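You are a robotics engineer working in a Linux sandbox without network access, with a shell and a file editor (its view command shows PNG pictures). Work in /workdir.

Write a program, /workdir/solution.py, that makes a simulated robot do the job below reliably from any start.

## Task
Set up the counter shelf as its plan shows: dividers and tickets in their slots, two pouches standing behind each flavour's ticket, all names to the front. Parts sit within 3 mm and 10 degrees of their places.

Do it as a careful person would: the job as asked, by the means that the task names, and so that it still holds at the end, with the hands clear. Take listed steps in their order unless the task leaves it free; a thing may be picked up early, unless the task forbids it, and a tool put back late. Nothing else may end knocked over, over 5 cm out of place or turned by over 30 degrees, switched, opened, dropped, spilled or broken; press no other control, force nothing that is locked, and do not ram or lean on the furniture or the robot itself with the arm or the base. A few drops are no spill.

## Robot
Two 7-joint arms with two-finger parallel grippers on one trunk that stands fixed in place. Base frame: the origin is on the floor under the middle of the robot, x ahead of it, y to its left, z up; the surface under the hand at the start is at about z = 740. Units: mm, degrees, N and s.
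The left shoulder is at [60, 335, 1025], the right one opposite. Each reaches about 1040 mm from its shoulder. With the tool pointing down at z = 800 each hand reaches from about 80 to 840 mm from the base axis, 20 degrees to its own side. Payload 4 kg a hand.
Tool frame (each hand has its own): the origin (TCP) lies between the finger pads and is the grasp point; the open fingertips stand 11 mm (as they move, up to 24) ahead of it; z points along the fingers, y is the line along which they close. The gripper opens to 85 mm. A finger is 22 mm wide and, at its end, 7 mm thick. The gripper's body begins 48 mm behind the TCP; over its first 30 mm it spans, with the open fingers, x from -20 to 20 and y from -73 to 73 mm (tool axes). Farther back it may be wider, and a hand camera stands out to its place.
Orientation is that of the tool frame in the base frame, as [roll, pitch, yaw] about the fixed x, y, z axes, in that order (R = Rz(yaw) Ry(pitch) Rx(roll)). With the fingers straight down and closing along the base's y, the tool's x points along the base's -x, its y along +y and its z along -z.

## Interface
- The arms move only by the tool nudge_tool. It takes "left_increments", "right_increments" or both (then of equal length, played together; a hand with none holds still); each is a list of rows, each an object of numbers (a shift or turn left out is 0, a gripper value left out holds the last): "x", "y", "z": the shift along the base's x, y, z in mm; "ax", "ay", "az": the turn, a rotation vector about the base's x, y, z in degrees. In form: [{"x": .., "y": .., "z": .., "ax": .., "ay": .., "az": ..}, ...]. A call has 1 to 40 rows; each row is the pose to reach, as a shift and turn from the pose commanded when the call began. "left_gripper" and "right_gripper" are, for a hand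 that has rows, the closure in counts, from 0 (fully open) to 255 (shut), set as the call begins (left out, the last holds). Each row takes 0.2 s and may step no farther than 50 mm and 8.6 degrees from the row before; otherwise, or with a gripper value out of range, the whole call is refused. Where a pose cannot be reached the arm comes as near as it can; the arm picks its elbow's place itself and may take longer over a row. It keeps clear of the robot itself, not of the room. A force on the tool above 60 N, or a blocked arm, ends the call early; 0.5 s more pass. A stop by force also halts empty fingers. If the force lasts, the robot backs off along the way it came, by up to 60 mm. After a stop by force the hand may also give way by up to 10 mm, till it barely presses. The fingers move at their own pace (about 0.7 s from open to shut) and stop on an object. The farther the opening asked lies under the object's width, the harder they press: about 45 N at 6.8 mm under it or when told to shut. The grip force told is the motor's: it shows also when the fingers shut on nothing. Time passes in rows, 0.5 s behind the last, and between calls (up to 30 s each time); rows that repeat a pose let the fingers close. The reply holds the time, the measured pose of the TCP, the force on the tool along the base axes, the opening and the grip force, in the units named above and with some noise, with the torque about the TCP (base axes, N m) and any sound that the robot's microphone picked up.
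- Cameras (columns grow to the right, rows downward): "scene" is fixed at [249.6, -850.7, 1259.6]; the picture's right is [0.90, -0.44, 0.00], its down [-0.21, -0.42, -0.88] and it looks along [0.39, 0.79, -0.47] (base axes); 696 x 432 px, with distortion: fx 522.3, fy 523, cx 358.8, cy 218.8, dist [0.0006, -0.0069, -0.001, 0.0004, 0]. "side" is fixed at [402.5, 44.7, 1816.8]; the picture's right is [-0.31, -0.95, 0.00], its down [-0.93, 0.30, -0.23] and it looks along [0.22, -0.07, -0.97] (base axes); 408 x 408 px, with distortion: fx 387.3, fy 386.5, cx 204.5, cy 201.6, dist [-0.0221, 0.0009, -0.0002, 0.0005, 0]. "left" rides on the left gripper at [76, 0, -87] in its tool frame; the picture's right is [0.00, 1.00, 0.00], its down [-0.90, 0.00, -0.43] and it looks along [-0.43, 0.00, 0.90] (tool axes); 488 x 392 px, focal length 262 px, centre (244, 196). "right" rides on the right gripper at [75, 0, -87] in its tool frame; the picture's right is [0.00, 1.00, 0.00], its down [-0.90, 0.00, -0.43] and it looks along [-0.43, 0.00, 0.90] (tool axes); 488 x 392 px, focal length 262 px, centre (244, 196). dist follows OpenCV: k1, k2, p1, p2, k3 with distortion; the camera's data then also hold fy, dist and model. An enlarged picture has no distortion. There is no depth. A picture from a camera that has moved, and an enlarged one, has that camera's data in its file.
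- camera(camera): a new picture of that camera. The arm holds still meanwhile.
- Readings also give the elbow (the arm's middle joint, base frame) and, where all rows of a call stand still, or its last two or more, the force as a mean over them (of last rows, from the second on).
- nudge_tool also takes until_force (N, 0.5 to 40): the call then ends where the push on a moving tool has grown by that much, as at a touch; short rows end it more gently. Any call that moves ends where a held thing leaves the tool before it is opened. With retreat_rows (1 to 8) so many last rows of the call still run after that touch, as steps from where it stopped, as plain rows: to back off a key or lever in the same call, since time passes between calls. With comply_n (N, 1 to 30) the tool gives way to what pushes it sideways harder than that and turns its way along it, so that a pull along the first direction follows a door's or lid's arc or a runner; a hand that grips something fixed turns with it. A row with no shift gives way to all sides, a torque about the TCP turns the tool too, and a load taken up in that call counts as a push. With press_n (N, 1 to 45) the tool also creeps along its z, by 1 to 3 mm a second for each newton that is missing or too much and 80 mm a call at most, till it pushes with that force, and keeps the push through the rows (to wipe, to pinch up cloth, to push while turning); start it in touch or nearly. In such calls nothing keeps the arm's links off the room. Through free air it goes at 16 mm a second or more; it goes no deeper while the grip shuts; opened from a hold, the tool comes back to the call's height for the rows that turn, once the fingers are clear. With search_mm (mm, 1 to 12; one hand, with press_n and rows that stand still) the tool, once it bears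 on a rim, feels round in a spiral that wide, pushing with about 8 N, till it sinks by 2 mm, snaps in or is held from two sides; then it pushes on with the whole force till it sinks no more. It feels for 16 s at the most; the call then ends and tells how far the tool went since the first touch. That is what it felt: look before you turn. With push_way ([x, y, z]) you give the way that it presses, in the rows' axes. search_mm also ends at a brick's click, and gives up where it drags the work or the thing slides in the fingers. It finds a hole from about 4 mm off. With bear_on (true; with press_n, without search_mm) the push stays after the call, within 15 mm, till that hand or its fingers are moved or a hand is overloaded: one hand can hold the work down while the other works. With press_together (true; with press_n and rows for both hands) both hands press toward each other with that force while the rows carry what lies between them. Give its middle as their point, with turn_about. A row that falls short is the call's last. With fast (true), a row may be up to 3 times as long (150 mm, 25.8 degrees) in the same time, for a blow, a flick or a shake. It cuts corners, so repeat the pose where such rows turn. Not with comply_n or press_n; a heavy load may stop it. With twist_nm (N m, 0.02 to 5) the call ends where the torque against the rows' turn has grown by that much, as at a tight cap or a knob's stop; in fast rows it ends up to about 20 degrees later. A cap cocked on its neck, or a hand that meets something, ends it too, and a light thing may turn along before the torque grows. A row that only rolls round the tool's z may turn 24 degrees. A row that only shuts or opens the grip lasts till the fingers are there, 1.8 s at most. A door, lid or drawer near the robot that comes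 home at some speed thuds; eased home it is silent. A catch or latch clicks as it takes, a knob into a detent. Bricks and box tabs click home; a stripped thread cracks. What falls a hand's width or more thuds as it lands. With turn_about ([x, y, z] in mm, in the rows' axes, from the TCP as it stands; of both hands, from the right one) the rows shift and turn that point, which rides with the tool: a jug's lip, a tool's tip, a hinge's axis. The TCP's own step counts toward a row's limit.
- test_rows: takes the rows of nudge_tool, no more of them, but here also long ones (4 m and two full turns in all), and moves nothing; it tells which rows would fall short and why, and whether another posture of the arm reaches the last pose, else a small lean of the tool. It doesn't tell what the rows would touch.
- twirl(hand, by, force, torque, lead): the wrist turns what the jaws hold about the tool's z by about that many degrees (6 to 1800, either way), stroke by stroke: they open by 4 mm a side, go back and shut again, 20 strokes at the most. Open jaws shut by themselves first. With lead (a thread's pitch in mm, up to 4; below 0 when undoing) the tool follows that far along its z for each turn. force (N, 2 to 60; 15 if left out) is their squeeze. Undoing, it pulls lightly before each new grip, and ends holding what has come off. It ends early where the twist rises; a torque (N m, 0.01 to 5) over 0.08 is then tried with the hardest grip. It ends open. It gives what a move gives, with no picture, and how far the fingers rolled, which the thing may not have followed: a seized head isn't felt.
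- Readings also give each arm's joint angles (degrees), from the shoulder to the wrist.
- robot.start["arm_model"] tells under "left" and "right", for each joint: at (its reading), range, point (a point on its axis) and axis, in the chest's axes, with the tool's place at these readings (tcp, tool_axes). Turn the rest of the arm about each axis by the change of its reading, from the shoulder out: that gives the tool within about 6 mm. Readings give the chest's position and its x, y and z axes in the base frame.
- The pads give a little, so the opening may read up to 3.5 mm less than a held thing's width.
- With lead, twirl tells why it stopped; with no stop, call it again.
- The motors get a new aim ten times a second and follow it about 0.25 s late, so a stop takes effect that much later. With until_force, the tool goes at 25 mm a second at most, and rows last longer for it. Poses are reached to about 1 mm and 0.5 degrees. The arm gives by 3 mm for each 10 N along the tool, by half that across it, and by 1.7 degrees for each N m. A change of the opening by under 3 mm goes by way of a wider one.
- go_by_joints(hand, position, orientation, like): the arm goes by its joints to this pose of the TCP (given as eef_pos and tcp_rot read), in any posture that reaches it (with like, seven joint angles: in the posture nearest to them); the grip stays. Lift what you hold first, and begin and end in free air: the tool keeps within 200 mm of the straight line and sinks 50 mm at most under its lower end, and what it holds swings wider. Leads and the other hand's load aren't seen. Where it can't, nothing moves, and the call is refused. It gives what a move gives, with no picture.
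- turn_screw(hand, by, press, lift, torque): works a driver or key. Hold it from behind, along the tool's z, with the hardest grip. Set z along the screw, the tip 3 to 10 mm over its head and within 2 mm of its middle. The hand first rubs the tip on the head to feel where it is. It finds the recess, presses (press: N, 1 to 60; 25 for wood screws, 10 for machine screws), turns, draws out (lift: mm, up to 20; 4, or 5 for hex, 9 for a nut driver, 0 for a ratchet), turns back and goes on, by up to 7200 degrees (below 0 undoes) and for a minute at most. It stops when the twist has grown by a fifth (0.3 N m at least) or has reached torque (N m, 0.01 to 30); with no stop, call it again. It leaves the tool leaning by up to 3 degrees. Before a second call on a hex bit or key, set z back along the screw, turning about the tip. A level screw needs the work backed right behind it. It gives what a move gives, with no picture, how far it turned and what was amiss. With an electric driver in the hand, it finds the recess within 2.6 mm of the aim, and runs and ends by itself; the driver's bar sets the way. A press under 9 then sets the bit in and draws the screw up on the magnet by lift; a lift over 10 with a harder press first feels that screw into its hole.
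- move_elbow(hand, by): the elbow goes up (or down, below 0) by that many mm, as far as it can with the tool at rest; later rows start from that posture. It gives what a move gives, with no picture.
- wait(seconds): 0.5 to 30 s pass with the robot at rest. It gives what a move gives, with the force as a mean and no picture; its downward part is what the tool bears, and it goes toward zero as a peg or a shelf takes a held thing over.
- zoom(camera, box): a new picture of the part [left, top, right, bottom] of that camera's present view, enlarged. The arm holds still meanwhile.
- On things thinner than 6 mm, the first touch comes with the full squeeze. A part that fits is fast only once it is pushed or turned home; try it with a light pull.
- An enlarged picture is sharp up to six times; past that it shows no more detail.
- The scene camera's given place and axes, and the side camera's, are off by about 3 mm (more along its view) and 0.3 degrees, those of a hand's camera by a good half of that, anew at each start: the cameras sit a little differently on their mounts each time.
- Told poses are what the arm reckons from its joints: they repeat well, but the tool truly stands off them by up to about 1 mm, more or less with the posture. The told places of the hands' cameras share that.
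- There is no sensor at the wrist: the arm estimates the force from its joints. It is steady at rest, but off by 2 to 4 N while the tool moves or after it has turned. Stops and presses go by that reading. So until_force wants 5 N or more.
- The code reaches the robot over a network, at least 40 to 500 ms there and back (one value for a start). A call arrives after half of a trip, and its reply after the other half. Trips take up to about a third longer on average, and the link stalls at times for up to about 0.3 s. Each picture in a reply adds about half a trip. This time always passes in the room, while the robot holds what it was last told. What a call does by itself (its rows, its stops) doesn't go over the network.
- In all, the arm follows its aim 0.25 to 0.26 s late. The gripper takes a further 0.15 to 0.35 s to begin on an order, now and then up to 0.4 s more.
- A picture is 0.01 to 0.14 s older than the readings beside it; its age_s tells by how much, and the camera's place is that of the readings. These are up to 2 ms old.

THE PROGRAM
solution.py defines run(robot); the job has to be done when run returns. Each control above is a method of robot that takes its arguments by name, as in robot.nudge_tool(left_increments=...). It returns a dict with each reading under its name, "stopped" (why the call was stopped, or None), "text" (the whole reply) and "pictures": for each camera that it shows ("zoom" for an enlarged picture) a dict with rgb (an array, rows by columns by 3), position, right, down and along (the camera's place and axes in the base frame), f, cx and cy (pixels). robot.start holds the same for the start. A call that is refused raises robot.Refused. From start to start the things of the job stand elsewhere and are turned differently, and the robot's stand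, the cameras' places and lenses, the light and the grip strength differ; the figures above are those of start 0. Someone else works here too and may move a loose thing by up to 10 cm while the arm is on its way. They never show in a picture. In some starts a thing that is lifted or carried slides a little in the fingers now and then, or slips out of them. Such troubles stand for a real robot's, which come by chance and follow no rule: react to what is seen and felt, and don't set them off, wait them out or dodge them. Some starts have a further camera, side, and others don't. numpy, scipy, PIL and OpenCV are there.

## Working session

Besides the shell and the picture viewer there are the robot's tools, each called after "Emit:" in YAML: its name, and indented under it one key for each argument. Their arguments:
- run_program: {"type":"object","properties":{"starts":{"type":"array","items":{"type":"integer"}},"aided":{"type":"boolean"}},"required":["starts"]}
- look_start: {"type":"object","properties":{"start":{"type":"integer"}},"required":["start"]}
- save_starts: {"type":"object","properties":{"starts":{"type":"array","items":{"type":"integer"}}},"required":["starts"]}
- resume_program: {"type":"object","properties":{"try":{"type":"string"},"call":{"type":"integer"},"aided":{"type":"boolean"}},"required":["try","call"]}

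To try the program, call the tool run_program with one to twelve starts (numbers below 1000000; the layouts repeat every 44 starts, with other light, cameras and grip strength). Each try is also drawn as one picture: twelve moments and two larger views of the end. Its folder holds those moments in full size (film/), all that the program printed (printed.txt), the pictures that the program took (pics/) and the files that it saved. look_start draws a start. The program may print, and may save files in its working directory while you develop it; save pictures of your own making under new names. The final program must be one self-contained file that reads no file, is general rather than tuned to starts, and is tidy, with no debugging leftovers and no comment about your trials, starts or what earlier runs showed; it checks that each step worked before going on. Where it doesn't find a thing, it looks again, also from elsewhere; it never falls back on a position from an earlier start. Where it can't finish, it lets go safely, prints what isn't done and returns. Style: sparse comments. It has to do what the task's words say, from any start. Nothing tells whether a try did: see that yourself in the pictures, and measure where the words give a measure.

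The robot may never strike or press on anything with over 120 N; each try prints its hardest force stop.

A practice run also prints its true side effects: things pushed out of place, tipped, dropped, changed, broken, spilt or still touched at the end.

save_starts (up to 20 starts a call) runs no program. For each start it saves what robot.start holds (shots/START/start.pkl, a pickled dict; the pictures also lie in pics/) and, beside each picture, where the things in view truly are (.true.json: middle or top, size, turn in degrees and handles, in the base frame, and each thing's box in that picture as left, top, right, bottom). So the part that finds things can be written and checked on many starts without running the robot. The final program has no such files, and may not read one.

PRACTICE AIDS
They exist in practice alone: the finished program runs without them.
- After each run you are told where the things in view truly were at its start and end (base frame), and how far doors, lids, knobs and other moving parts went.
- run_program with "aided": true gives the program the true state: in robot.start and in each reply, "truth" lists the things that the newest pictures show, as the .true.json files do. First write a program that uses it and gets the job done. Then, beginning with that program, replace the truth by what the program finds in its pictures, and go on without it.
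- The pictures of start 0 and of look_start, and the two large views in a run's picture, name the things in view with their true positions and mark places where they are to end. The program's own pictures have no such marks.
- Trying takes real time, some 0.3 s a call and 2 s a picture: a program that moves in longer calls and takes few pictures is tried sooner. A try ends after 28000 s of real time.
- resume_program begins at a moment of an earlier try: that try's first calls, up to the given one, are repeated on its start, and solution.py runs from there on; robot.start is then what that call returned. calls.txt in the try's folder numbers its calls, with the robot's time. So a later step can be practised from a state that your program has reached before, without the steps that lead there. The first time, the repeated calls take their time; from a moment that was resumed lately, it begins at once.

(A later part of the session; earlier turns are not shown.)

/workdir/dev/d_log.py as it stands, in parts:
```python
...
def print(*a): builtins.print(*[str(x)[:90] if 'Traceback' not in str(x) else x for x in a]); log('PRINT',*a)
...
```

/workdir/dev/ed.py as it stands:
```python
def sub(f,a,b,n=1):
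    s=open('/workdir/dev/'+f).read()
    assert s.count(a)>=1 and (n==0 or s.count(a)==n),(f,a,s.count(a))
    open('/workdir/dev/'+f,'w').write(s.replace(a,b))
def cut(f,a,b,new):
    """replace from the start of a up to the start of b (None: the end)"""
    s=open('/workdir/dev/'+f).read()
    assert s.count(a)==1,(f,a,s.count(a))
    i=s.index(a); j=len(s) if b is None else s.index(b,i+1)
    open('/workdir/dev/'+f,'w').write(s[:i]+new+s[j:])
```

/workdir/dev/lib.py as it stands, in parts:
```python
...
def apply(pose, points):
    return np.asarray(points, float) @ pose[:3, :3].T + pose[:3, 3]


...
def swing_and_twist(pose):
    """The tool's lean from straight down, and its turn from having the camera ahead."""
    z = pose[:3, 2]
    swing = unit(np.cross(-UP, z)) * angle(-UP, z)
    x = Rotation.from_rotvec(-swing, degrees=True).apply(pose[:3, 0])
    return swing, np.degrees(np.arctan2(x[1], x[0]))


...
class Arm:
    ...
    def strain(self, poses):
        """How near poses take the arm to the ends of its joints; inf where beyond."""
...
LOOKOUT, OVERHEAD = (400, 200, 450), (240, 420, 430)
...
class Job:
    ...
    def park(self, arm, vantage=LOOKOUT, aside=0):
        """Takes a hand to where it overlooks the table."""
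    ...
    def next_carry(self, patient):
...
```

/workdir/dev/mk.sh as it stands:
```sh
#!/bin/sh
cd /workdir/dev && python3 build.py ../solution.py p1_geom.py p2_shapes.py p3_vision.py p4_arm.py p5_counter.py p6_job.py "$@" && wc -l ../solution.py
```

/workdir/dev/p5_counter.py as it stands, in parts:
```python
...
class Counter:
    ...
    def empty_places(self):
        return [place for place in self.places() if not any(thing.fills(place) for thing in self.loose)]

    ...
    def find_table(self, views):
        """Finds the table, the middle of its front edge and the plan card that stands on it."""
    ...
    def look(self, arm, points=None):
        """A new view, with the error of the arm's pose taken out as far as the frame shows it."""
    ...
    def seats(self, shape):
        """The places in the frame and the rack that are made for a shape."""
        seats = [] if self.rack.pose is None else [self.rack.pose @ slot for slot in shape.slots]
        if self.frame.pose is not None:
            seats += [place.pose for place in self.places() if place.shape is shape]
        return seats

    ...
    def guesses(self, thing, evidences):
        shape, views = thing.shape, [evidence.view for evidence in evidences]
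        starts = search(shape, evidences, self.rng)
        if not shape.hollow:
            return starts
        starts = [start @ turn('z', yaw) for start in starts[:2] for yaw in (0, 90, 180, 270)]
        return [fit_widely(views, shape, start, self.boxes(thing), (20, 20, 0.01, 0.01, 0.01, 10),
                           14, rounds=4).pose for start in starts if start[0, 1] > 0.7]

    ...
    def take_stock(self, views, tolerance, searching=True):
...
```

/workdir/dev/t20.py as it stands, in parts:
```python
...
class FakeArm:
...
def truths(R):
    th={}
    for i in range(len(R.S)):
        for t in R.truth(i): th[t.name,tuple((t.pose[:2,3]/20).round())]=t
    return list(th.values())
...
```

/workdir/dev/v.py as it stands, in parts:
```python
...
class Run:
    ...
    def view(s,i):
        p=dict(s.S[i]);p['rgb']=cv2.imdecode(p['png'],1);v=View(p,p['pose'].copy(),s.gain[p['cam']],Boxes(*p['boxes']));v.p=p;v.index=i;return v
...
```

```bash
cd /workdir/dev && python3 - <<'EOF'
from ed import *
sub('p5_counter.py','''        if not shape.hollow:
            return starts
''','''        if not shape.hollow:
            return starts + self.seats(shape)
''')
EOF
./mk.sh d_log.py; cat > fake.py <<'EOF'
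# stand-in to check planning offline
from t20 import *
def make(n):
    R=Run('009_start'+n)
    class Rb: start=dict(R.start)
    j=Job(Rb());c=j.counter;th=truths(R);d=j.rig.reading
    W=[R.view(2),R.view(3)];c.find_table(W);c.frame.pose=th[0].pose
    c.take_stock([c.look(FakeArm(R),i) for i in (4,5,8,9,12,13)],4)
    def travel(a,T,**k):
        print('  look',a.name,T[:3,3],swing_and_twist(T),a.strain(T).round(1),apply(T,(0,0,-310)))
        d[a.name+'_eef_pos']=T[:3,3]; d[a.name+'_tcp_rot']=Rotation.from_matrix(T[:3,:3]).as_euler('xyz',degrees=True); d[a.name+'_elbow']=a.shoulder+[0,0,420];a.aim=T
    j.travel=travel
    for van in (OVERHEAD,LOOKOUT):
      for x in (-325,325,0):
        for a in j.arms: j.park(a,van,x)
    return j
def play(j,n=40):
    c=j.counter
    for k in range(n):
        t0=time.time();x=j.next_carry(False)
        if not x: print('END',[p.name for p in c.empty_places()]);break
        print('  ',x.thing.name,round(x.cost,1),x.arm.name,round(x.grasp.width),(x.grasp.tool[:3,2]*100).round(),x.target[:3,3].round(),x.target[2,:3].round(1),round(time.time()-t0,1)); x.thing.pose=x.target
if __name__=='__main__':
    for n in sys.argv[1:]: play(make(n))
EOF
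python3 fake.py 6
```

```text
1760 ../solution.py
  look left [ 534.98  356.05 1077.23] (array([ 8.46, -7.69,  0.  ]), np.float64(-14.565303027210586)) 0.0 [ 493.67  310.58 1381.08]
  look right [ 554.    -52.34 1143.46] (array([43.94, -6.39,  0.  ]), np.float64(-50.17465197533464)) 0.0 [ 522.79 -266.97 1364.96]
  look left [ 554.58  219.61 1142.74] (array([-43.86,  -6.41,   0.  ]), np.float64(50.12281291876232)) 0.0 [ 523.27  433.96 1364.49]
  look right [ 534.64 -188.32 1078.33] (array([-8.44, -7.62,  0.  ]), np.float64(14.499308560048403)) 0.0 [ 493.7  -142.93 1382.24]
  look left [ 544.37  247.6  1100.33] (array([-22.43,  -6.36,   0.  ]), np.float64(36.554248390937765)) 0.0 [ 510.92  365.63 1385.02]
  look right [ 543.8   -80.11 1101.23] (array([22.49, -6.33,  0.  ]), np.float64(-36.60633197527855)) 0.0 [ 510.52 -198.47 1385.81]
  look left [ 374.65  494.17 1074.89] (array([-16.72, -33.86,   0.  ]), np.float64(-32.9943525445792)) 0.0 [ 204.43  578.24 1319.95]
  look right [ 403.77 -204.54 1185.65] (array([ 45.29, -11.15,   0.  ]), np.float64(-104.22201768065213)) 0.0 [ 349.87 -423.39 1398.49]
  look left [ 362.48  371.24 1168.58] (array([-46.29, -23.56,   0.  ]), np.float64(59.91287696987914)) 0.1 [ 251.76  588.78 1359.68]
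  look right [ 419.42 -247.67 1108.4 ] (array([ -4.21, -20.49,   0.  ]), np.float64(-100.05679685881803)) 0.4 [ 310.99 -225.41 1397.97]
  look left [ 356.62  398.43 1114.77] (array([-35.63, -32.52,   0.  ]), np.float64(24.641157370635515)) 0.0 [ 200.72  569.23 1321.23]
  look right [ 425.02 -217.44 1156.9 ] (array([ 29.82, -12.13,   0.  ]), np.float64(-118.55309052996647)) 0.0 [ 362.76 -370.44 1419.23]
   divider 0.5 left 3 [  -0.   -0. -100.] [657. 170. 754.] [0. 0. 1.] 1.0
   divider 0.5 left 3 [  -0.   -0. -100.] [657.  80. 754.] [0. 0. 1.] 0.7
   divider 0.7 right 3 [ 17.   0. -98.] [657. -10. 754.] [0. 0. 1.] 0.3
   aloo sev ticket 0.6 left 3 [  -0.   -0. -100.] [592. 215. 754.] [0. 0. 1.] 0.2
   ratlami sev ticket 0.9 left 3 [-17.  -0. -98.] [592. 125. 754.] [0. 0. 1.] 0.2
   gathiya ticket 0.6 left 3 [  -0.   -0. -100.] [592.  35. 754.] [0. 0. 1.] 0.2
   pudina mix ticket 0.7 left 3 [  -0.   -0. -100.] [592. -55. 754.] [0. 0. 1.] 0.2
   aloo sev pouch 3.9 right 68 [  -0.    9. -100.] [354.   4. 740.] [0. 0. 1.] 1.1
   aloo sev pouch 0.4 left 68 [  -0.   -0. -100.] [677. 215. 754.] [0. 0. 1.] 0.6
   ratlami sev pouch 1.2 left 68 [  -0.    9. -100.] [677. 125. 754.] [0. 0. 1.] 0.6
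   gathiya pouch 4.5 right 68 [  -0.    9. -100.] [354. -86. 740.] [0. 0. 1.] 1.0
   gathiya pouch 1.1 left 68 [ -0.  17. -98.] [677.  35. 754.] [0. 0. 1.] 0.5
   pudina mix pouch 4.5 left 68 [  -0.    9. -100.] [354.   4. 740.] [0. 0. 1.] 1.0
   pudina mix pouch 1.2 right 68 [ -0.  17. -98.] [677. -55. 754.] [0. 0. 1.] 0.5
   aloo sev pouch 7.8 left 64 [ -0.  94. -34.] [294. -86. 740.] [0. 0. 1.] 0.5
   aloo sev pouch 0.6 left 68 [  -0.   -0. -100.] [628. 215. 754.] [0. 0. 1.] 0.1
   ratlami sev pouch 7.1 right 64 [ -0. -94. -34.] [354. 254. 740.] [0. 0. 1.] 0.5
   ratlami sev pouch 1.4 left 68 [  -0.   -9. -100.] [628. 125. 754.] [0. 0. 1.] 0.1
   gathiya pouch 9.4 left 64 [ -0. -94. -34.] [294. -86. 740.] [0. 0. 1.] 0.5
   gathiya pouch 1.1 left 68 [  -0.   -0. -100.] [628.  35. 754.] [0. 0. 1.] 0.1
   pudina mix pouch 7.9 right 64 [ -0.  94. -34.] [294. 254. 740.] [0. 0. 1.] 0.5
   pudina mix pouch 1.3 right 68 [  -0.   -0. -100.] [628. -55. 754.] [0. 0. 1.] 0.1
END []
```

Emit:
run_program:
  starts: [0,1,2,3,4,5,6,7,8,9]
  aided: true

```text
start 0: the program ran to its end; ended at 1312 s after 876 calls; force stops 0; side effects: face divider3 is still touched; picture: runs/011_start0/film.png
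truly, at the start (base frame, mm): counter shelf frame middle [698.0, -70.0, 777.0], turned -90.0 degrees; row divider middle [546.0, -34.0, 766.0], turned -90.0 degrees; row divider middle [546.0, -70.0, 766.0], turned -90.0 degrees; row divider middle [546.0, -106.0, 766.0], turned -90.0 degrees; aloo sev ticket middle [522.0, -185.0, 766.0], turned -90.0 degrees; small aloo sev pouch middle [585.0, 323.0, 755.0], turned -88.0 degrees; small aloo sev pouch middle [677.0, -459.0, 796.0], turned 60.0 degrees; ratlami sev ticket middle [522.0, 45.0, 766.0], turned -90.0 degrees; small ratlami sev pouch middle [584.0, -352.0, 755.0], turned 79.0 degrees; small ratlami sev pouch middle [700.0, 211.0, 797.0], turned -102.0 degrees; gathiya ticket middle [570.0, -185.0, 766.0], turned -90.0 degrees; small gathiya pouch middle [580.0, 213.0, 754.0], turned 84.0 degrees; small gathiya pouch middle [702.0, -362.0, 796.0], turned 76.0 degrees; pudina mix ticket middle [570.0, 45.0, 766.0], turned -90.0 degrees; small pudina mix pouch middle [574.0, -449.0, 755.0], turned -93.0 degrees; small pudina mix pouch middle [723.0, 332.0, 796.0], turned -41.0 degrees
truly, at the end (base frame, mm): counter shelf frame middle [698.0, -70.0, 777.0], turned -90.0 degrees; row divider middle [546.0, -34.0, 766.0], turned -90.0 degrees; row divider middle [708.0, 20.0, 772.0], turned -90.0 degrees; row divider middle [705.0, 19.0, 874.0], turned -90.0 degrees; aloo sev ticket middle [522.0, -186.0, 766.0], turned -90.0 degrees; small aloo sev pouch middle [585.0, 323.0, 755.0], turned -88.0 degrees; small aloo sev pouch middle [677.0, -459.0, 796.0], turned 60.0 degrees; ratlami sev ticket middle [522.0, 44.0, 766.0], turned -90.0 degrees; small ratlami sev pouch middle [584.0, -352.0,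 755.0], turned 79.0 degrees; small ratlami sev pouch middle [700.0, 211.0, 797.0], turned -102.0 degrees; gathiya ticket middle [570.0, -186.0, 766.0], turned -90.0 degrees; small gathiya pouch middle [580.0, 213.0, 754.0], turned 84.0 degrees; small gathiya pouch middle [702.0, -362.0, 796.0], turned 76.0 degrees; pudina mix ticket middle [570.0, 44.0, 766.0], turned -90.0 degrees; small pudina mix pouch middle [574.0, -449.0, 755.0], turned -93.0 degrees; small pudina mix pouch middle [723.0, 332.0, 796.0], turned -41.0 degrees
ch as was
right hand: stopped in row 8 (right hand): the force on the tool changed by as much as was
right hand: stopped in row 8 (right hand): the force on the tool changed by as much as was
right hand: stopped in row 8 (right hand): the force on the tool changed by as much as was
right hand: stopped in row 9 (right hand): the force on the tool changed by as much as was
right hand: stopped in row 8 (right hand): the force on the tool changed by as much as was
left hand: stopped in row 8 (left hand): the force on the tool changed by as much as was a
left hand: stopped in row 8 (left hand): the force on the tool changed by as much as was a
left hand: stopped in row 8 (left hand): the force on the tool changed by as much as was a
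left hand: stopped in row 8 (left hand): the force on the tool changed by as much as was a
left hand: stopped in row 8 (left hand): the force on the tool changed by as much as was a
left hand: stopped in row 8 (left hand): the force on the tool changed by as much as was a
left hand: stopped in row 9 (left hand): the force on the tool changed by as much as was a
left hand: stopped in row 8 (left hand): the force on the tool changed by as much as was a
left hand: stopped in row 9 (left hand): the force on the tool changed by as much as was a
right hand: stopped in row 8 (right hand): the force on the tool changed by as much as was
right hand: stopped in row 8 (right hand): the force on the tool changed by as much as was
not done: divider
not done: divider
not done: divider
not done: aloo sev ticket
not done: ratlami sev ticket
not done: gathiya ticket
not done: pudina mix ticket
not done: aloo sev pouch
not done: ratlami sev pouch
not done: gathiya pouch
not done: pudina mix pouch
not done: aloo sev pouch
not done: ratlami sev pouch
not done: gathiya pouch
not done: pudina mix pouch
VERDICT worst 298.8 ['divider [-90.   1.   0.] 0 0', 'divider [-180.    1.    0.] 0 0', 'aloo sev ticket [ 251. -120.   -6.] 0 0', 'ratlami sev ticket [ -69. -120.   -6.] 0 0', 'gathiya ticket [ 71. -72.  -6.] 0 0', 'pudina mix ticket [-249.  -72.   -6.] 0 0', 'aloo sev pouch [-258.  -141.7  -51.2] 1 98', 'ratlami sev pouch [-236.   -26.7   -9.2] -12 0', 'gathiya pouch [247.  -24.7 -10.2] 166 0', 'pudina mix pouch [ 244.  -152.7  -51.2] -3 97', 'aloo sev pouch [-258.   -93.2  -51.2] 1 98', 'ratlami sev pouch [-236.    21.8   -9.2] -12 0', 'gathiya pouch [247.   23.8 -10.2] 166 0', 'pudina mix pouch [ 244.  -104.2  -51.2] -3 97']
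real 1988 cpu 232 pics 306

start 1: the program ran to its end; ended at 1254 s after 921 calls; force stops 0; side effects: none; picture: runs/011_start1/film.png
truly, at the start (base frame, mm): counter shelf frame middle [648.0, -120.0, 777.0], turned -90.0 degrees; row divider middle [496.0, -84.0, 766.0], turned -90.0 degrees; row divider middle [496.0, -120.0, 766.0], turned -90.0 degrees; row divider middle [496.0, -156.0, 766.0], turned -90.0 degrees; aloo sev ticket middle [472.0, -235.0, 766.0], turned -90.0 degrees; small aloo sev pouch middle [529.0, 262.0, 755.0], turned -86.0 degrees; small aloo sev pouch middle [639.0, -498.0, 796.0], turned -87.0 degrees; ratlami sev ticket middle [472.0, -5.0, 766.0], turned -90.0 degrees; small ratlami sev pouch middle [531.0, -388.0, 755.0], turned 80.0 degrees; small ratlami sev pouch middle [648.0, 154.0, 797.0], turned -100.0 degrees; gathiya ticket middle [520.0, -235.0, 766.0], turned -90.0 degrees; small gathiya pouch middle [529.0, 151.0, 754.0], turned 87.0 degrees; small gathiya pouch middle [648.0, -397.0, 796.0], turned 77.0 degrees; pudina mix ticket middle [520.0, -5.0, 766.0], turned -90.0 degrees; small pudina mix pouch middle [522.0, -485.0, 755.0], turned -92.0 degrees; small pudina mix pouch middle [648.0, 232.0, 796.0], turned -9.0 degrees
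truly, at the end (base frame, mm): counter shelf frame middle [648.0, -120.0, 777.0], turned -90.0 degrees; row divider middle [496.0, -87.0, 766.0], turned -90.0 degrees; row divider middle [497.0, -120.0, 766.0], turned -90.0 degrees; row divider middle [658.0, -30.0, 772.0], turned -90.0 degrees; aloo sev ticket middle [472.0, -234.0, 766.0], turned -90.0 degrees; small aloo sev pouch middle [529.0, 262.0, 755.0], turned -86.0 degrees; small aloo sev pouch middle [639.0, -498.0, 796.0], turned -87.0 degrees; ratlami sev ticket middle [472.0, -4.0, 766.0], turned -90.0 degrees; small ratlami sev pouch middle [531.0, -388.0, 755.0], turned 80.0 degrees; small ratlami sev pouch middle [648.0, 154.0, 797.0], turned -100.0 degrees; gathiya ticket middle [520.0, -234.0, 766.0], turned -90.0 degrees; small gathiya pouch middle [529.0, 151.0, 754.0], turned 87.0 degrees; small gathiya pouch middle [648.0, -397.0, 796.0], turned 77.0 degrees; pudina mix ticket middle [520.0, -4.0, 766.0], turned -90.0 degrees; small pudina mix pouch middle [522.0, -485.0, 755.0], turned -92.0 degrees; small pudina mix pouch middle [648.0, 232.0, 796.0], turned -9.0 degrees
ch as was
right hand: stopped in row 8 (right hand): the force on the tool changed by as much as was
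right hand: stopped in row 8 (right hand): the force on the tool changed by as much as was
right hand: stopped in row 8 (right hand): the force on the tool changed by as much as was
left hand: stopped in row 8 (left hand): the force on the tool changed by as much as was a
left hand: stopped in row 8 (left hand): the force on the tool changed by as much as was a
left hand: stopped in row 8 (left hand): the force on the tool changed by as much as was a
left hand: stopped in row 8 (left hand): the force on the tool changed by as much as was a
left hand: stopped in row 8 (left hand): the force on the tool changed by as much as was a
left hand: stopped in row 8 (left hand): the force on the tool changed by as much as was a
left hand: stopped in row 8 (left hand): the force on the tool changed by as much as was a
left hand: stopped in row 8 (left hand): the force on the tool changed by as much as was a
left hand: stopped in row 8 (left hand): the force on the tool changed by as much as was a
left hand: stopped in row 8 (left hand): the force on the tool changed by as much as was a
right hand: stopped in row 8 (right hand): the force on the tool changed by as much as was
right hand: stopped in row 8 (right hand): the force on the tool changed by as much as was
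right hand: stopped in row 8 (right hand): the force on the tool changed by as much as was
not done: divider
not done: divider
not done: divider
not done: aloo sev ticket
not done: ratlami sev ticket
not done: gathiya ticket
not done: pudina mix ticket
not done: aloo sev pouch
not done: ratlami sev pouch
not done: gathiya pouch
not done: pudina mix pouch
not done: aloo sev pouch
not done: ratlami sev pouch
not done: gathiya pouch
not done: pudina mix pouch
VERDICT worst 292.3 ['divider [-90.   1.   0.] 0 0', 'divider [-180.    1.    0.] 0 0', 'aloo sev ticket [ 249. -120.   -6.] 0 0', 'ratlami sev ticket [ -71. -120.   -6.] 0 0', 'gathiya ticket [ 69. -72.  -6.] 0 0', 'pudina mix ticket [-251.  -72.   -6.] 0 0', 'aloo sev pouch [-247.  -147.7  -51.2] 3 98', 'ratlami sev pouch [-229.   -28.7   -9.2] -10 0', 'gathiya pouch [232.  -28.7 -10.2] 167 0', 'pudina mix pouch [ 230.  -154.7  -51.2] -2 97', 'aloo sev pouch [-247.   -99.2  -51.2] 3 98', 'ratlami sev pouch [-229.    19.8   -9.2] -10 0', 'gathiya pouch [232.   19.8 -10.2] 167 0', 'pudina mix pouch [ 230.  -106.2  -51.2] -2 97']
real 1984 cpu 238 pics 332

start 2: the program ran to its end; ended at 1683 s after 1535 calls; force stops 0; side effects: face divider2 is still touched; picture: runs/011_start2/film.png
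truly, at the start (base frame, mm): counter shelf frame middle [698.0, -20.0, 777.0], turned -90.0 degrees; row divider middle [546.0, 16.0, 766.0], turned -90.0 degrees; row divider middle [546.0, -20.0, 766.0], turned -90.0 degrees; row divider middle [546.0, -56.0, 766.0], turned -90.0 degrees; aloo sev ticket middle [522.0, -135.0, 766.0], turned -90.0 degrees; small aloo sev pouch middle [579.0, 362.0, 755.0], turned -86.0 degrees; small aloo sev pouch middle [676.0, -391.0, 796.0], turned -80.0 degrees; ratlami sev ticket middle [522.0, 95.0, 766.0], turned -90.0 degrees; small ratlami sev pouch middle [555.0, -294.0, 755.0], turned 87.0 degrees; small ratlami sev pouch middle [698.0, 254.0, 797.0], turned -100.0 degrees; gathiya ticket middle [570.0, -135.0, 766.0], turned -90.0 degrees; small gathiya pouch middle [579.0, 251.0, 754.0], turned 87.0 degrees; small gathiya pouch middle [673.0, -289.0, 796.0], turned 84.0 degrees; pudina mix ticket middle [570.0, 95.0, 766.0], turned -90.0 degrees; small pudina mix pouch middle [558.0, -391.0, 755.0], turned -85.0 degrees; small pudina mix pouch middle [697.0, 357.0, 796.0], turned 96.0 degrees
truly, at the end (base frame, mm): counter shelf frame middle [698.0, -20.0, 777.0], turned -90.0 degrees; row divider middle [708.0, 70.0, 772.0], turned -90.0 degrees; row divider middle [707.0, 72.0, 877.0], turned -90.0 degrees; row divider middle [548.0, -54.0, 766.0], turned -90.0 degrees; aloo sev ticket middle [524.0, -133.0, 766.0], turned -90.0 degrees; small aloo sev pouch middle [579.0, 362.0, 755.0], turned -86.0 degrees; small aloo sev pouch middle [676.0, -391.0, 796.0], turned -80.0 degrees; ratlami sev ticket middle [524.0, 97.0, 766.0], turned -90.0 degrees; small ratlami sev pouch middle [555.0, -294.0, 755.0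], turned 87.0 degrees; small ratlami sev pouch middle [698.0, 254.0, 797.0], turned -100.0 degrees; gathiya ticket middle [572.0, -133.0, 766.0], turned -90.0 degrees; small gathiya pouch middle [579.0, 251.0, 754.0], turned 87.0 degrees; small gathiya pouch middle [673.0, -289.0, 796.0], turned 84.0 degrees; pudina mix ticket middle [572.0, 97.0, 766.0], turned -90.0 degrees; small pudina mix pouch middle [558.0, -391.0, 755.0], turned -85.0 degrees; small pudina mix pouch middle [697.0, 357.0, 796.0], turned 96.0 degrees
esn't go in
right hand: stopped in row 8 (right hand): the force on the tool changed by as much as was
right hand: stopped in row 8 (right hand): the force on the tool changed by as much as was
right hand: stopped in row 8 (right hand): the force on the tool changed by as much as was
right hand: stopped in row 9 (right hand): the force on the tool changed by as much as was
right hand: stopped in row 8 (right hand): the force on the tool changed by as much as was
right hand: stopped in row 8 (right hand): the force on the tool changed by as much as was
right hand: stopped in row 8 (right hand): the force on the tool changed by as much as was
right hand: stopped in row 8 (right hand): the force on the tool changed by as much as was
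right hand: stopped in row 9 (right hand): the force on the tool changed by as much as was
left hand: stopped in row 8 (left hand): the force on the tool changed by as much as was a
left hand: stopped in row 8 (left hand): the force on the tool changed by as much as was a
left hand: stopped in row 8 (left hand): the force on the tool changed by as much as was a
left hand: stopped in row 8 (left hand): the force on the tool changed by as much as was a
left hand: stopped in row 8 (left hand): the force on the tool changed by as much as was a
left hand: stopped in row 8 (left hand): the force on the tool changed by as much as was a
left hand: stopped in row 8 (left hand): the force on the tool changed by as much as was a
not done: divider
not done: divider
not done: divider
not done: aloo sev ticket
not done: ratlami sev ticket
not done: gathiya ticket
not done: pudina mix ticket
not done: aloo sev pouch
not done: ratlami sev pouch
not done: gathiya pouch
not done: pudina mix pouch
not done: aloo sev pouch
not done: ratlami sev pouch
not done: gathiya pouch
not done: pudina mix pouch
VERDICT worst 294.6 ['divider [-90.   1.   0.] 0 0', 'divider [ -56. -159.   -6.] 0 0', 'aloo sev ticket [ 248. -118.   -6.] 0 0', 'ratlami sev ticket [ -72. -118.   -6.] 0 0', 'gathiya ticket [ 68. -70.  -6.] 0 0', 'pudina mix ticket [-252.  -70.   -6.] 0 0', 'aloo sev pouch [-247.  -147.7  -51.2] 3 98', 'ratlami sev pouch [-229.   -28.7   -9.2] -10 0', 'gathiya pouch [224.  -53.7 -10.2] 174 0', 'pudina mix pouch [ 236.  -168.7  -51.2] 4 97', 'aloo sev pouch [-247.   -99.2  -51.2] 3 98', 'ratlami sev pouch [-229.    19.8   -9.2] -10 0', 'gathiya pouch [224.   -5.2 -10.2] 174 0', 'pudina mix pouch [ 236.  -120.2  -51.2] 4 97']
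real 2912 cpu 306 pics 714

start 3: the program ran to its end; ended at 1355 s after 842 calls; force stops 0; side effects: face divider2 is still touched; picture: runs/011_start3/film.png
truly, at the start (base frame, mm): counter shelf frame middle [648.0, -120.0, 777.0], turned -90.0 degrees; row divider middle [487.0, -100.0, 766.0], turned -92.0 degrees; row divider middle [486.0, -136.0, 766.0], turned -92.0 degrees; row divider middle [484.0, -172.0, 766.0], turned -92.0 degrees; aloo sev ticket middle [457.0, -250.0, 766.0], turned -92.0 degrees; small aloo sev pouch middle [529.0, 262.0, 755.0], turned -86.0 degrees; small aloo sev pouch middle [655.0, -496.0, 796.0], turned -87.0 degrees; ratlami sev ticket middle [466.0, -20.0, 766.0], turned -92.0 degrees; small ratlami sev pouch middle [546.0, -387.0, 755.0], turned 80.0 degrees; small ratlami sev pouch middle [648.0, 154.0, 797.0], turned -100.0 degrees; gathiya ticket middle [505.0, -252.0, 766.0], turned -92.0 degrees; small gathiya pouch middle [529.0, 151.0, 754.0], turned 87.0 degrees; small gathiya pouch middle [663.0, -395.0, 796.0], turned 77.0 degrees; pudina mix ticket middle [514.0, -22.0, 766.0], turned -92.0 degrees; small pudina mix pouch middle [538.0, -483.0, 755.0], turned -92.0 degrees; small pudina mix pouch middle [638.0, 269.0, 796.0], turned -113.0 degrees
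truly, at the end (base frame, mm): counter shelf frame middle [648.0, -120.0, 777.0], turned -90.0 degrees; row divider middle [658.0, -30.0, 772.0], turned -90.0 degrees; row divider middle [656.0, -30.0, 873.0], turned -90.0 degrees; row divider middle [484.0, -172.0, 766.0], turned -92.0 degrees; aloo sev ticket middle [457.0, -250.0, 766.0], turned -92.0 degrees; small aloo sev pouch middle [529.0, 262.0, 755.0], turned -86.0 degrees; small aloo sev pouch middle [655.0, -496.0, 796.0], turned -87.0 degrees; ratlami sev ticket middle [466.0, -20.0, 766.0], turned -92.0 degrees; small ratlami sev pouch middle [546.0, -387.0, 755.0], turned 80.0 degrees; small ratlami sev pouch middle [648.0, 154.0, 797.0], turned -100.0 degrees; gathiya ticket middle [505.0, -252.0, 766.0], turned -92.0 degrees; small gathiya pouch middle [529.0, 151.0, 754.0], turned 87.0 degrees; small gathiya pouch middle [663.0, -395.0, 796.0], turned 77.0 degrees; pudina mix ticket middle [514.0, -22.0, 766.0], turned -92.0 degrees; small pudina mix pouch middle [538.0, -483.0, 755.0], turned -92.0 degrees; small pudina mix pouch middle [638.0, 269.0, 796.0], turned -113.0 degrees
s was a
left hand: stopped in row 8 (left hand): the force on the tool changed by as much as was a
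left hand: stopped in row 8 (left hand): the force on the tool changed by as much as was a
left hand: stopped in row 8 (left hand): the force on the tool changed by as much as was a
right hand: stopped in row 8 (right hand): the force on the tool changed by as much as was
right hand: stopped in row 8 (right hand): the force on the tool changed by as much as was
right hand: stopped in row 8 (right hand): the force on the tool changed by as much as was
right hand: stopped in row 8 (right hand): the force on the tool changed by as much as was
left hand: stopped in row 8 (left hand): the force on the tool changed by as much as was a
left hand: stopped in row 8 (left hand): the force on the tool changed by as much as was a
left hand: stopped in row 8 (left hand): the force on the tool changed by as much as was a
left hand: stopped in row 8 (left hand): the force on the tool changed by as much as was a
left hand: stopped in row 8 (left hand): the force on the tool changed by as much as was a
left hand: stopped in row 8 (left hand): the force on the tool changed by as much as was a
right hand: stopped in row 8 (right hand): the force on the tool changed by as much as was
right hand: stopped in row 8 (right hand): the force on the tool changed by as much as was
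right hand: stopped in row 8 (right hand): the force on the tool changed by as much as was
not done: divider
not done: divider
not done: divider
not done: aloo sev ticket
not done: ratlami sev ticket
not done: gathiya ticket
not done: pudina mix ticket
not done: aloo sev pouch
not done: ratlami sev pouch
not done: gathiya pouch
not done: pudina mix pouch
not done: aloo sev pouch
not done: ratlami sev pouch
not done: gathiya pouch
not done: pudina mix pouch
VERDICT worst 297.5 ['divider [-90.   1.   0.] 0 0', 'divider [ -38. -173.   -6.] -2 0', 'aloo sev ticket [ 265. -135.   -6.] -2 0', 'ratlami sev ticket [ -55. -126.   -6.] -2 0', 'gathiya ticket [ 87. -87.  -6.] -2 0', 'pudina mix ticket [-233.  -78.   -6.] -2 0', 'aloo sev pouch [-247.  -147.7  -51.2] 3 98', 'ratlami sev pouch [-229.   -28.7   -9.2] -10 0', 'gathiya pouch [230.  -13.7 -10.2] 167 0', 'pudina mix pouch [ 228.  -138.7  -51.2] -2 97', 'aloo sev pouch [-247.   -99.2  -51.2] 3 98', 'ratlami sev pouch [-229.    19.8   -9.2] -10 0', 'gathiya pouch [230.   34.8 -10.2] 167 0', 'pudina mix pouch [228.  -90.2 -51.2] -2 97']
real 1969 cpu 218 pics 292

start 4: the program ran to its end; ended at 3462 s after 2841 calls; force stops 0; side effects: face ticket ratlami is still touched; picture: runs/011_start4/film.png
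truly, at the start (base frame, mm): counter shelf frame middle [648.0, 30.0, 777.0], turned -90.0 degrees; row divider middle [496.0, 66.0, 766.0], turned -90.0 degrees; row divider middle [496.0, 30.0, 766.0], turned -90.0 degrees; row divider middle [496.0, -6.0, 766.0], turned -90.0 degrees; aloo sev ticket middle [472.0, -85.0, 766.0], turned -90.0 degrees; small aloo sev pouch middle [529.0, 412.0, 755.0], turned -86.0 degrees; small aloo sev pouch middle [649.0, -336.0, 796.0], turned -45.0 degrees; ratlami sev ticket middle [472.0, 145.0, 766.0], turned -90.0 degrees; small ratlami sev pouch middle [534.0, -247.0, 755.0], turned 86.0 degrees; small ratlami sev pouch middle [648.0, 304.0, 797.0], turned -100.0 degrees; gathiya ticket middle [520.0, -85.0, 766.0], turned -90.0 degrees; small gathiya pouch middle [529.0, 301.0, 754.0], turned 87.0 degrees; small gathiya pouch middle [651.0, -245.0, 796.0], turned 83.0 degrees; pudina mix ticket middle [520.0, 145.0, 766.0], turned -90.0 degrees; small pudina mix pouch middle [534.0, -344.0, 755.0], turned -86.0 degrees; small pudina mix pouch middle [647.0, 407.0, 796.0], turned 96.0 degrees
truly, at the end (base frame, mm): counter shelf frame middle [648.0, 30.0, 777.0], turned -90.0 degrees; row divider middle [658.0, 120.0, 772.0], turned -90.0 degrees; row divider middle [657.0, 30.0, 772.0], turned -90.0 degrees; row divider middle [499.0, -6.0, 766.0], turned -90.0 degrees; aloo sev ticket middle [592.0, 165.0, 772.0], turned -90.0 degrees; small aloo sev pouch middle [628.0, 166.0, 806.0], turned -92.0 degrees; small aloo sev pouch middle [303.0, -138.0, 792.0], turned -70.0 degrees; ratlami sev ticket middle [362.0, 112.0, 876.0], turned 89.0 degrees; small ratlami sev pouch middle [534.0, -247.0, 755.0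], turned 86.0 degrees; small ratlami sev pouch middle [343.0, -63.0, 793.0], turned -77.0 degrees; gathiya ticket middle [592.0, -15.0, 772.0], turned -90.0 degrees; small gathiya pouch middle [529.0, 301.0, 754.0], turned 87.0 degrees; small gathiya pouch middle [677.0, -14.0, 806.0], turned -91.0 degrees; pudina mix ticket middle [593.0, -105.0, 772.0], turned -90.0 degrees; small pudina mix pouch middle [534.0, -344.0, 755.0], turned -86.0 degrees; small pudina mix pouch middle [675.0, -104.0, 806.0], turned -89.0 degrees
the aloo sev pouch isn't where it was
the ratlami sev pouch isn't where it was
the aloo sev pouch isn't where it was
the ratlami sev ticket doesn't go in
left hand: stopped in row 6 (left hand): the force on the tool changed by as much as was a
the ratlami sev ticket doesn't go in
the ratlami sev ticket sits wrongly in the fingers
left hand: stopped in row 6 (left hand): the force on the tool changed by as much as was a
the ratlami sev ticket sits wrongly in the fingers
the ratlami sev ticket doesn't go in
the ratlami sev ticket doesn't go in
the ratlami sev ticket doesn't go in
the ratlami sev ticket doesn't go in
the ratlami sev ticket doesn't go in
the ratlami sev ticket doesn't go in
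the ratlami sev ticket doesn't go in
the ratlami sev ticket doesn't go in
the ratlami sev ticket doesn't go in
the ratlami sev ticket doesn't go in
the ratlami sev ticket doesn't go in
the ratlami sev ticket doesn't go in
the ratlami sev ticket doesn't go in
the ratlami sev ticket doesn't go in
the ratlami sev ticket doesn't go in
the ratlami sev ticket doesn't go in
the ratlami sev ticket doesn't go in
the ratlami sev ticket doesn't go in
the ratlami sev ticket doesn't go in
the ratlami sev ticket doesn't go in
the ratlami sev ticket doesn't go in
the ratlami sev ticket doesn't go in
the ratlami sev ticket doesn't go in
the ratlami sev ticket doesn't go in
the ratlami sev ticket doesn't go in
the ratlami sev ticket doesn't go in
the ratlami sev ticket doesn't go in
the ratlami sev ticket doesn't go in
the ratlami sev ticket doesn't go in
the ratlami sev ticket doesn't go in
the ratlami sev ticket doesn't go in
the ratlami sev ticket doesn't go in
the ratlami sev ticket doesn't go in
the ratlami sev ticket doesn't go in
the ratlami sev ticket doesn't go in
the ratlami sev ticket doesn't go in
not done: divider
not done: divider
not done: ratlami sev ticket
not done: aloo sev pouch
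not done: ratlami sev pouch
not done: ratlami sev pouch
not done: gathiya pouch
not done: pudina mix pouch
VERDICT worst 355.9 ['divider [-90.   0.   0.] 0 0', 'ratlami sev ticket [ -37. -230.  104.] 179 1', 'aloo sev pouch [ -1.  -48.7  -0.2] -2 0', 'ratlami sev pouch [ 322.  -142.7  -51.2] 176 98', 'ratlami sev pouch [ 138.  -285.2  -13.2] 12 0', 'gathiya pouch [-1.  48.8 -0.2] -1 0', 'pudina mix pouch [-1.  46.8 -0.2] 0 0']
real 5376 cpu 451 pics 1432

start 5: the program ran to its end; ended at 1619 s after 991 calls; force stops 0; side effects: face divider2 is still touched; picture: runs/011_start5/film.png
truly, at the start (base frame, mm): counter shelf frame middle [698.0, -20.0, 777.0], turned -90.0 degrees; row divider middle [546.0, 16.0, 766.0], turned -90.0 degrees; row divider middle [546.0, -20.0, 766.0], turned -90.0 degrees; row divider middle [546.0, -56.0, 766.0], turned -90.0 degrees; aloo sev ticket middle [522.0, -135.0, 766.0], turned -90.0 degrees; small aloo sev pouch middle [579.0, 362.0, 755.0], turned -86.0 degrees; small aloo sev pouch middle [692.0, -424.0, 796.0], turned 10.0 degrees; ratlami sev ticket middle [522.0, 95.0, 766.0], turned -90.0 degrees; small ratlami sev pouch middle [582.0, -291.0, 755.0], turned 79.0 degrees; small ratlami sev pouch middle [698.0, 254.0, 797.0], turned -100.0 degrees; gathiya ticket middle [570.0, -135.0, 766.0], turned -90.0 degrees; small gathiya pouch middle [579.0, 251.0, 754.0], turned 87.0 degrees; small gathiya pouch middle [700.0, -302.0, 796.0], turned 76.0 degrees; pudina mix ticket middle [570.0, 95.0, 766.0], turned -90.0 degrees; small pudina mix pouch middle [572.0, -388.0, 755.0], turned -93.0 degrees; small pudina mix pouch middle [686.0, 361.0, 796.0], turned 179.0 degrees
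truly, at the end (base frame, mm): counter shelf frame middle [698.0, -20.0, 777.0], turned -90.0 degrees; row divider middle [546.0, 16.0, 766.0], turned -90.0 degrees; row divider middle [708.0, 69.0, 873.0], turned -90.0 degrees; row divider middle [707.0, 70.0, 772.0], turned -90.0 degrees; aloo sev ticket middle [522.0, -135.0, 766.0], turned -90.0 degrees; small aloo sev pouch middle [579.0, 362.0, 755.0], turned -86.0 degrees; small aloo sev pouch middle [692.0, -424.0, 796.0], turned 10.0 degrees; ratlami sev ticket middle [522.0, 95.0, 766.0], turned -90.0 degrees; small ratlami sev pouch middle [582.0, -291.0, 755.0], turned 79.0 degrees; small ratlami sev pouch middle [698.0, 254.0, 797.0], turned -100.0 degrees; gathiya ticket middle [570.0, -135.0, 766.0], turned -90.0 degrees; small gathiya pouch middle [579.0, 251.0, 754.0], turned 87.0 degrees; small gathiya pouch middle [700.0, -302.0, 796.0], turned 76.0 degrees; pudina mix ticket middle [570.0, 95.0, 766.0], turned -90.0 degrees; small pudina mix pouch middle [572.0, -388.0, 755.0], turned -93.0 degrees; small pudina mix pouch middle [686.0, 361.0, 796.0], turned 179.0 degrees
ch as was
right hand: stopped in row 8 (right hand): the force on the tool changed by as much as was
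right hand: stopped in row 8 (right hand): the force on the tool changed by as much as was
right hand: stopped in row 8 (right hand): the force on the tool changed by as much as was
right hand: stopped in row 8 (right hand): the force on the tool changed by as much as was
right hand: stopped in row 8 (right hand): the force on the tool changed by as much as was
left hand: stopped in row 8 (left hand): the force on the tool changed by as much as was a
left hand: stopped in row 7 (left hand): the force on the tool changed by as much as was a
left hand: stopped in row 7 (left hand): the force on the tool changed by as much as was a
left hand: stopped in row 8 (left hand): the force on the tool changed by as much as was a
left hand: stopped in row 7 (left hand): the force on the tool changed by as much as was a
left hand: stopped in row 7 (left hand): the force on the tool changed by as much as was a
left hand: stopped in row 8 (left hand): the force on the tool changed by as much as was a
left hand: stopped in row 8 (left hand): the force on the tool changed by as much as was a
left hand: stopped in row 8 (left hand): the force on the tool changed by as much as was a
right hand: stopped in row 8 (right hand): the force on the tool changed by as much as was
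right hand: stopped in row 8 (right hand): the force on the tool changed by as much as was
not done: divider
not done: divider
not done: divider
not done: aloo sev ticket
not done: ratlami sev ticket
not done: gathiya ticket
not done: pudina mix ticket
not done: aloo sev pouch
not done: ratlami sev pouch
not done: gathiya pouch
not done: pudina mix pouch
not done: aloo sev pouch
not done: ratlami sev pouch
not done: gathiya pouch
not done: pudina mix pouch
VERDICT worst 292.3 ['divider [-90.   0.   0.] 0 0', 'divider [-180.    0.    0.] 0 0', 'aloo sev ticket [ 250. -120.   -6.] 0 0', 'ratlami sev ticket [ -70. -120.   -6.] 0 0', 'gathiya ticket [ 70. -72.  -6.] 0 0', 'pudina mix ticket [-250.  -72.   -6.] 0 0', 'aloo sev pouch [-247.  -147.7  -51.2] 3 98', 'ratlami sev pouch [-229.   -28.7   -9.2] -10 0', 'gathiya pouch [237.  -26.7 -10.2] 166 0', 'pudina mix pouch [ 233.  -154.7  -51.2] -3 97', 'aloo sev pouch [-247.   -99.2  -51.2] 3 98', 'ratlami sev pouch [-229.    19.8   -9.2] -10 0', 'gathiya pouch [237.   21.8 -10.2] 166 0', 'pudina mix pouch [ 233.  -106.2  -51.2] -3 97']
real 2367 cpu 251 pics 358

start 6: the program ran to its end; ended at 1401 s after 949 calls; force stops 0; side effects: face divider1 is still touched; picture: runs/011_start6/film.png
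truly, at the start (base frame, mm): counter shelf frame middle [648.0, 80.0, 777.0], turned -90.0 degrees; row divider middle [490.0, 102.0, 766.0], turned -90.0 degrees; row divider middle [490.0, 66.0, 766.0], turned -90.0 degrees; row divider middle [490.0, 30.0, 766.0], turned -90.0 degrees; aloo sev ticket middle [466.0, -49.0, 766.0], turned -90.0 degrees; small aloo sev pouch middle [529.0, 461.0, 755.0], turned -86.0 degrees; small aloo sev pouch middle [650.0, -300.0, 796.0], turned -85.0 degrees; ratlami sev ticket middle [466.0, 181.0, 766.0], turned -90.0 degrees; small ratlami sev pouch middle [538.0, -194.0, 755.0], turned 82.0 degrees; small ratlami sev pouch middle [648.0, 354.0, 797.0], turned -100.0 degrees; gathiya ticket middle [514.0, -49.0, 766.0], turned -90.0 degrees; small gathiya pouch middle [529.0, 351.0, 754.0], turned 87.0 degrees; small gathiya pouch middle [656.0, -199.0, 796.0], turned 79.0 degrees; pudina mix ticket middle [514.0, 181.0, 766.0], turned -90.0 degrees; small pudina mix pouch middle [533.0, -290.0, 755.0], turned -90.0 degrees; small pudina mix pouch middle [648.0, 456.0, 796.0], turned 96.0 degrees
truly, at the end (base frame, mm): counter shelf frame middle [648.0, 80.0, 777.0], turned -90.0 degrees; row divider middle [657.0, 169.0, 874.0], turned -90.0 degrees; row divider middle [490.0, 65.0, 766.0], turned -90.0 degrees; row divider middle [658.0, 170.0, 772.0], turned -90.0 degrees; aloo sev ticket middle [466.0, -50.0, 766.0], turned -90.0 degrees; small aloo sev pouch middle [529.0, 461.0, 755.0], turned -86.0 degrees; small aloo sev pouch middle [650.0, -300.0, 796.0], turned -85.0 degrees; ratlami sev ticket middle [467.0, 180.0, 766.0], turned -90.0 degrees; small ratlami sev pouch middle [538.0, -194.0, 755.0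], turned 82.0 degrees; small ratlami sev pouch middle [648.0, 354.0, 797.0], turned -100.0 degrees; gathiya ticket middle [514.0, -50.0, 766.0], turned -90.0 degrees; small gathiya pouch middle [529.0, 351.0, 754.0], turned 87.0 degrees; small gathiya pouch middle [656.0, -199.0, 796.0], turned 79.0 degrees; pudina mix ticket middle [515.0, 180.0, 766.0], turned -90.0 degrees; small pudina mix pouch middle [533.0, -290.0, 755.0], turned -90.0 degrees; small pudina mix pouch middle [648.0, 456.0, 796.0], turned 96.0 degrees
as much as was
right hand: stopped in row 8 (right hand): the force on the tool changed by as much as was
right hand: stopped in row 8 (right hand): the force on the tool changed by as much as was
left hand: stopped in row 8 (left hand): the force on the tool changed by as much as was a
left hand: stopped in row 8 (left hand): the force on the tool changed by as much as was a
left hand: stopped in row 8 (left hand): the force on the tool changed by as much as was a
left hand: stopped in row 8 (left hand): the force on the tool changed by as much as was a
left hand: stopped in row 8 (left hand): the force on the tool changed by as much as was a
left hand: stopped in row 8 (left hand): the force on the tool changed by as much as was a
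left hand: stopped in row 8 (left hand): the force on the tool changed by as much as was a
left hand: stopped in row 8 (left hand): the force on the tool changed by as much as was a
left hand: stopped in row 8 (left hand): the force on the tool changed by as much as was a
left hand: stopped in row 8 (left hand): the force on the tool changed by as much as was a
right hand: stopped in row 8 (right hand): the force on the tool changed by as much as was
right hand: stopped in row 9 (right hand): the force on the tool changed by as much as was
right hand: stopped in row 8 (right hand): the force on the tool changed by as much as was
right hand: stopped in row 8 (right hand): the force on the tool changed by as much as was
not done: divider
not done: divider
not done: divider
not done: aloo sev ticket
not done: ratlami sev ticket
not done: gathiya ticket
not done: pudina mix ticket
not done: aloo sev pouch
not done: ratlami sev pouch
not done: gathiya pouch
not done: pudina mix pouch
not done: aloo sev pouch
not done: ratlami sev pouch
not done: gathiya pouch
not done: pudina mix pouch
VERDICT worst 293.5 ['divider [-90.   1.   0.] 0 0', 'divider [-180.    1.    0.] 0 0', 'aloo sev ticket [ 265. -126.   -6.] 0 0', 'ratlami sev ticket [ -55. -125.   -6.] 0 0', 'gathiya ticket [ 85. -78.  -6.] 0 0', 'pudina mix ticket [-235.  -77.   -6.] 0 0', 'aloo sev pouch [-246.  -147.7  -51.2] 3 98', 'ratlami sev pouch [-229.   -28.7   -9.2] -10 0', 'gathiya pouch [234.  -20.7 -10.2] 169 0', 'pudina mix pouch [ 235.  -143.7  -51.2] 0 97', 'aloo sev pouch [-246.   -99.2  -51.2] 3 98', 'ratlami sev pouch [-229.    19.8   -9.2] -10 0', 'gathiya pouch [234.   27.8 -10.2] 169 0', 'pudina mix pouch [235.  -95.2 -51.2] 0 97']
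real 2186 cpu 234 pics 358

start 7: the program ran to its end; ended at 1349 s after 881 calls; force stops 0; side effects: none; picture: runs/011_start7/film.png
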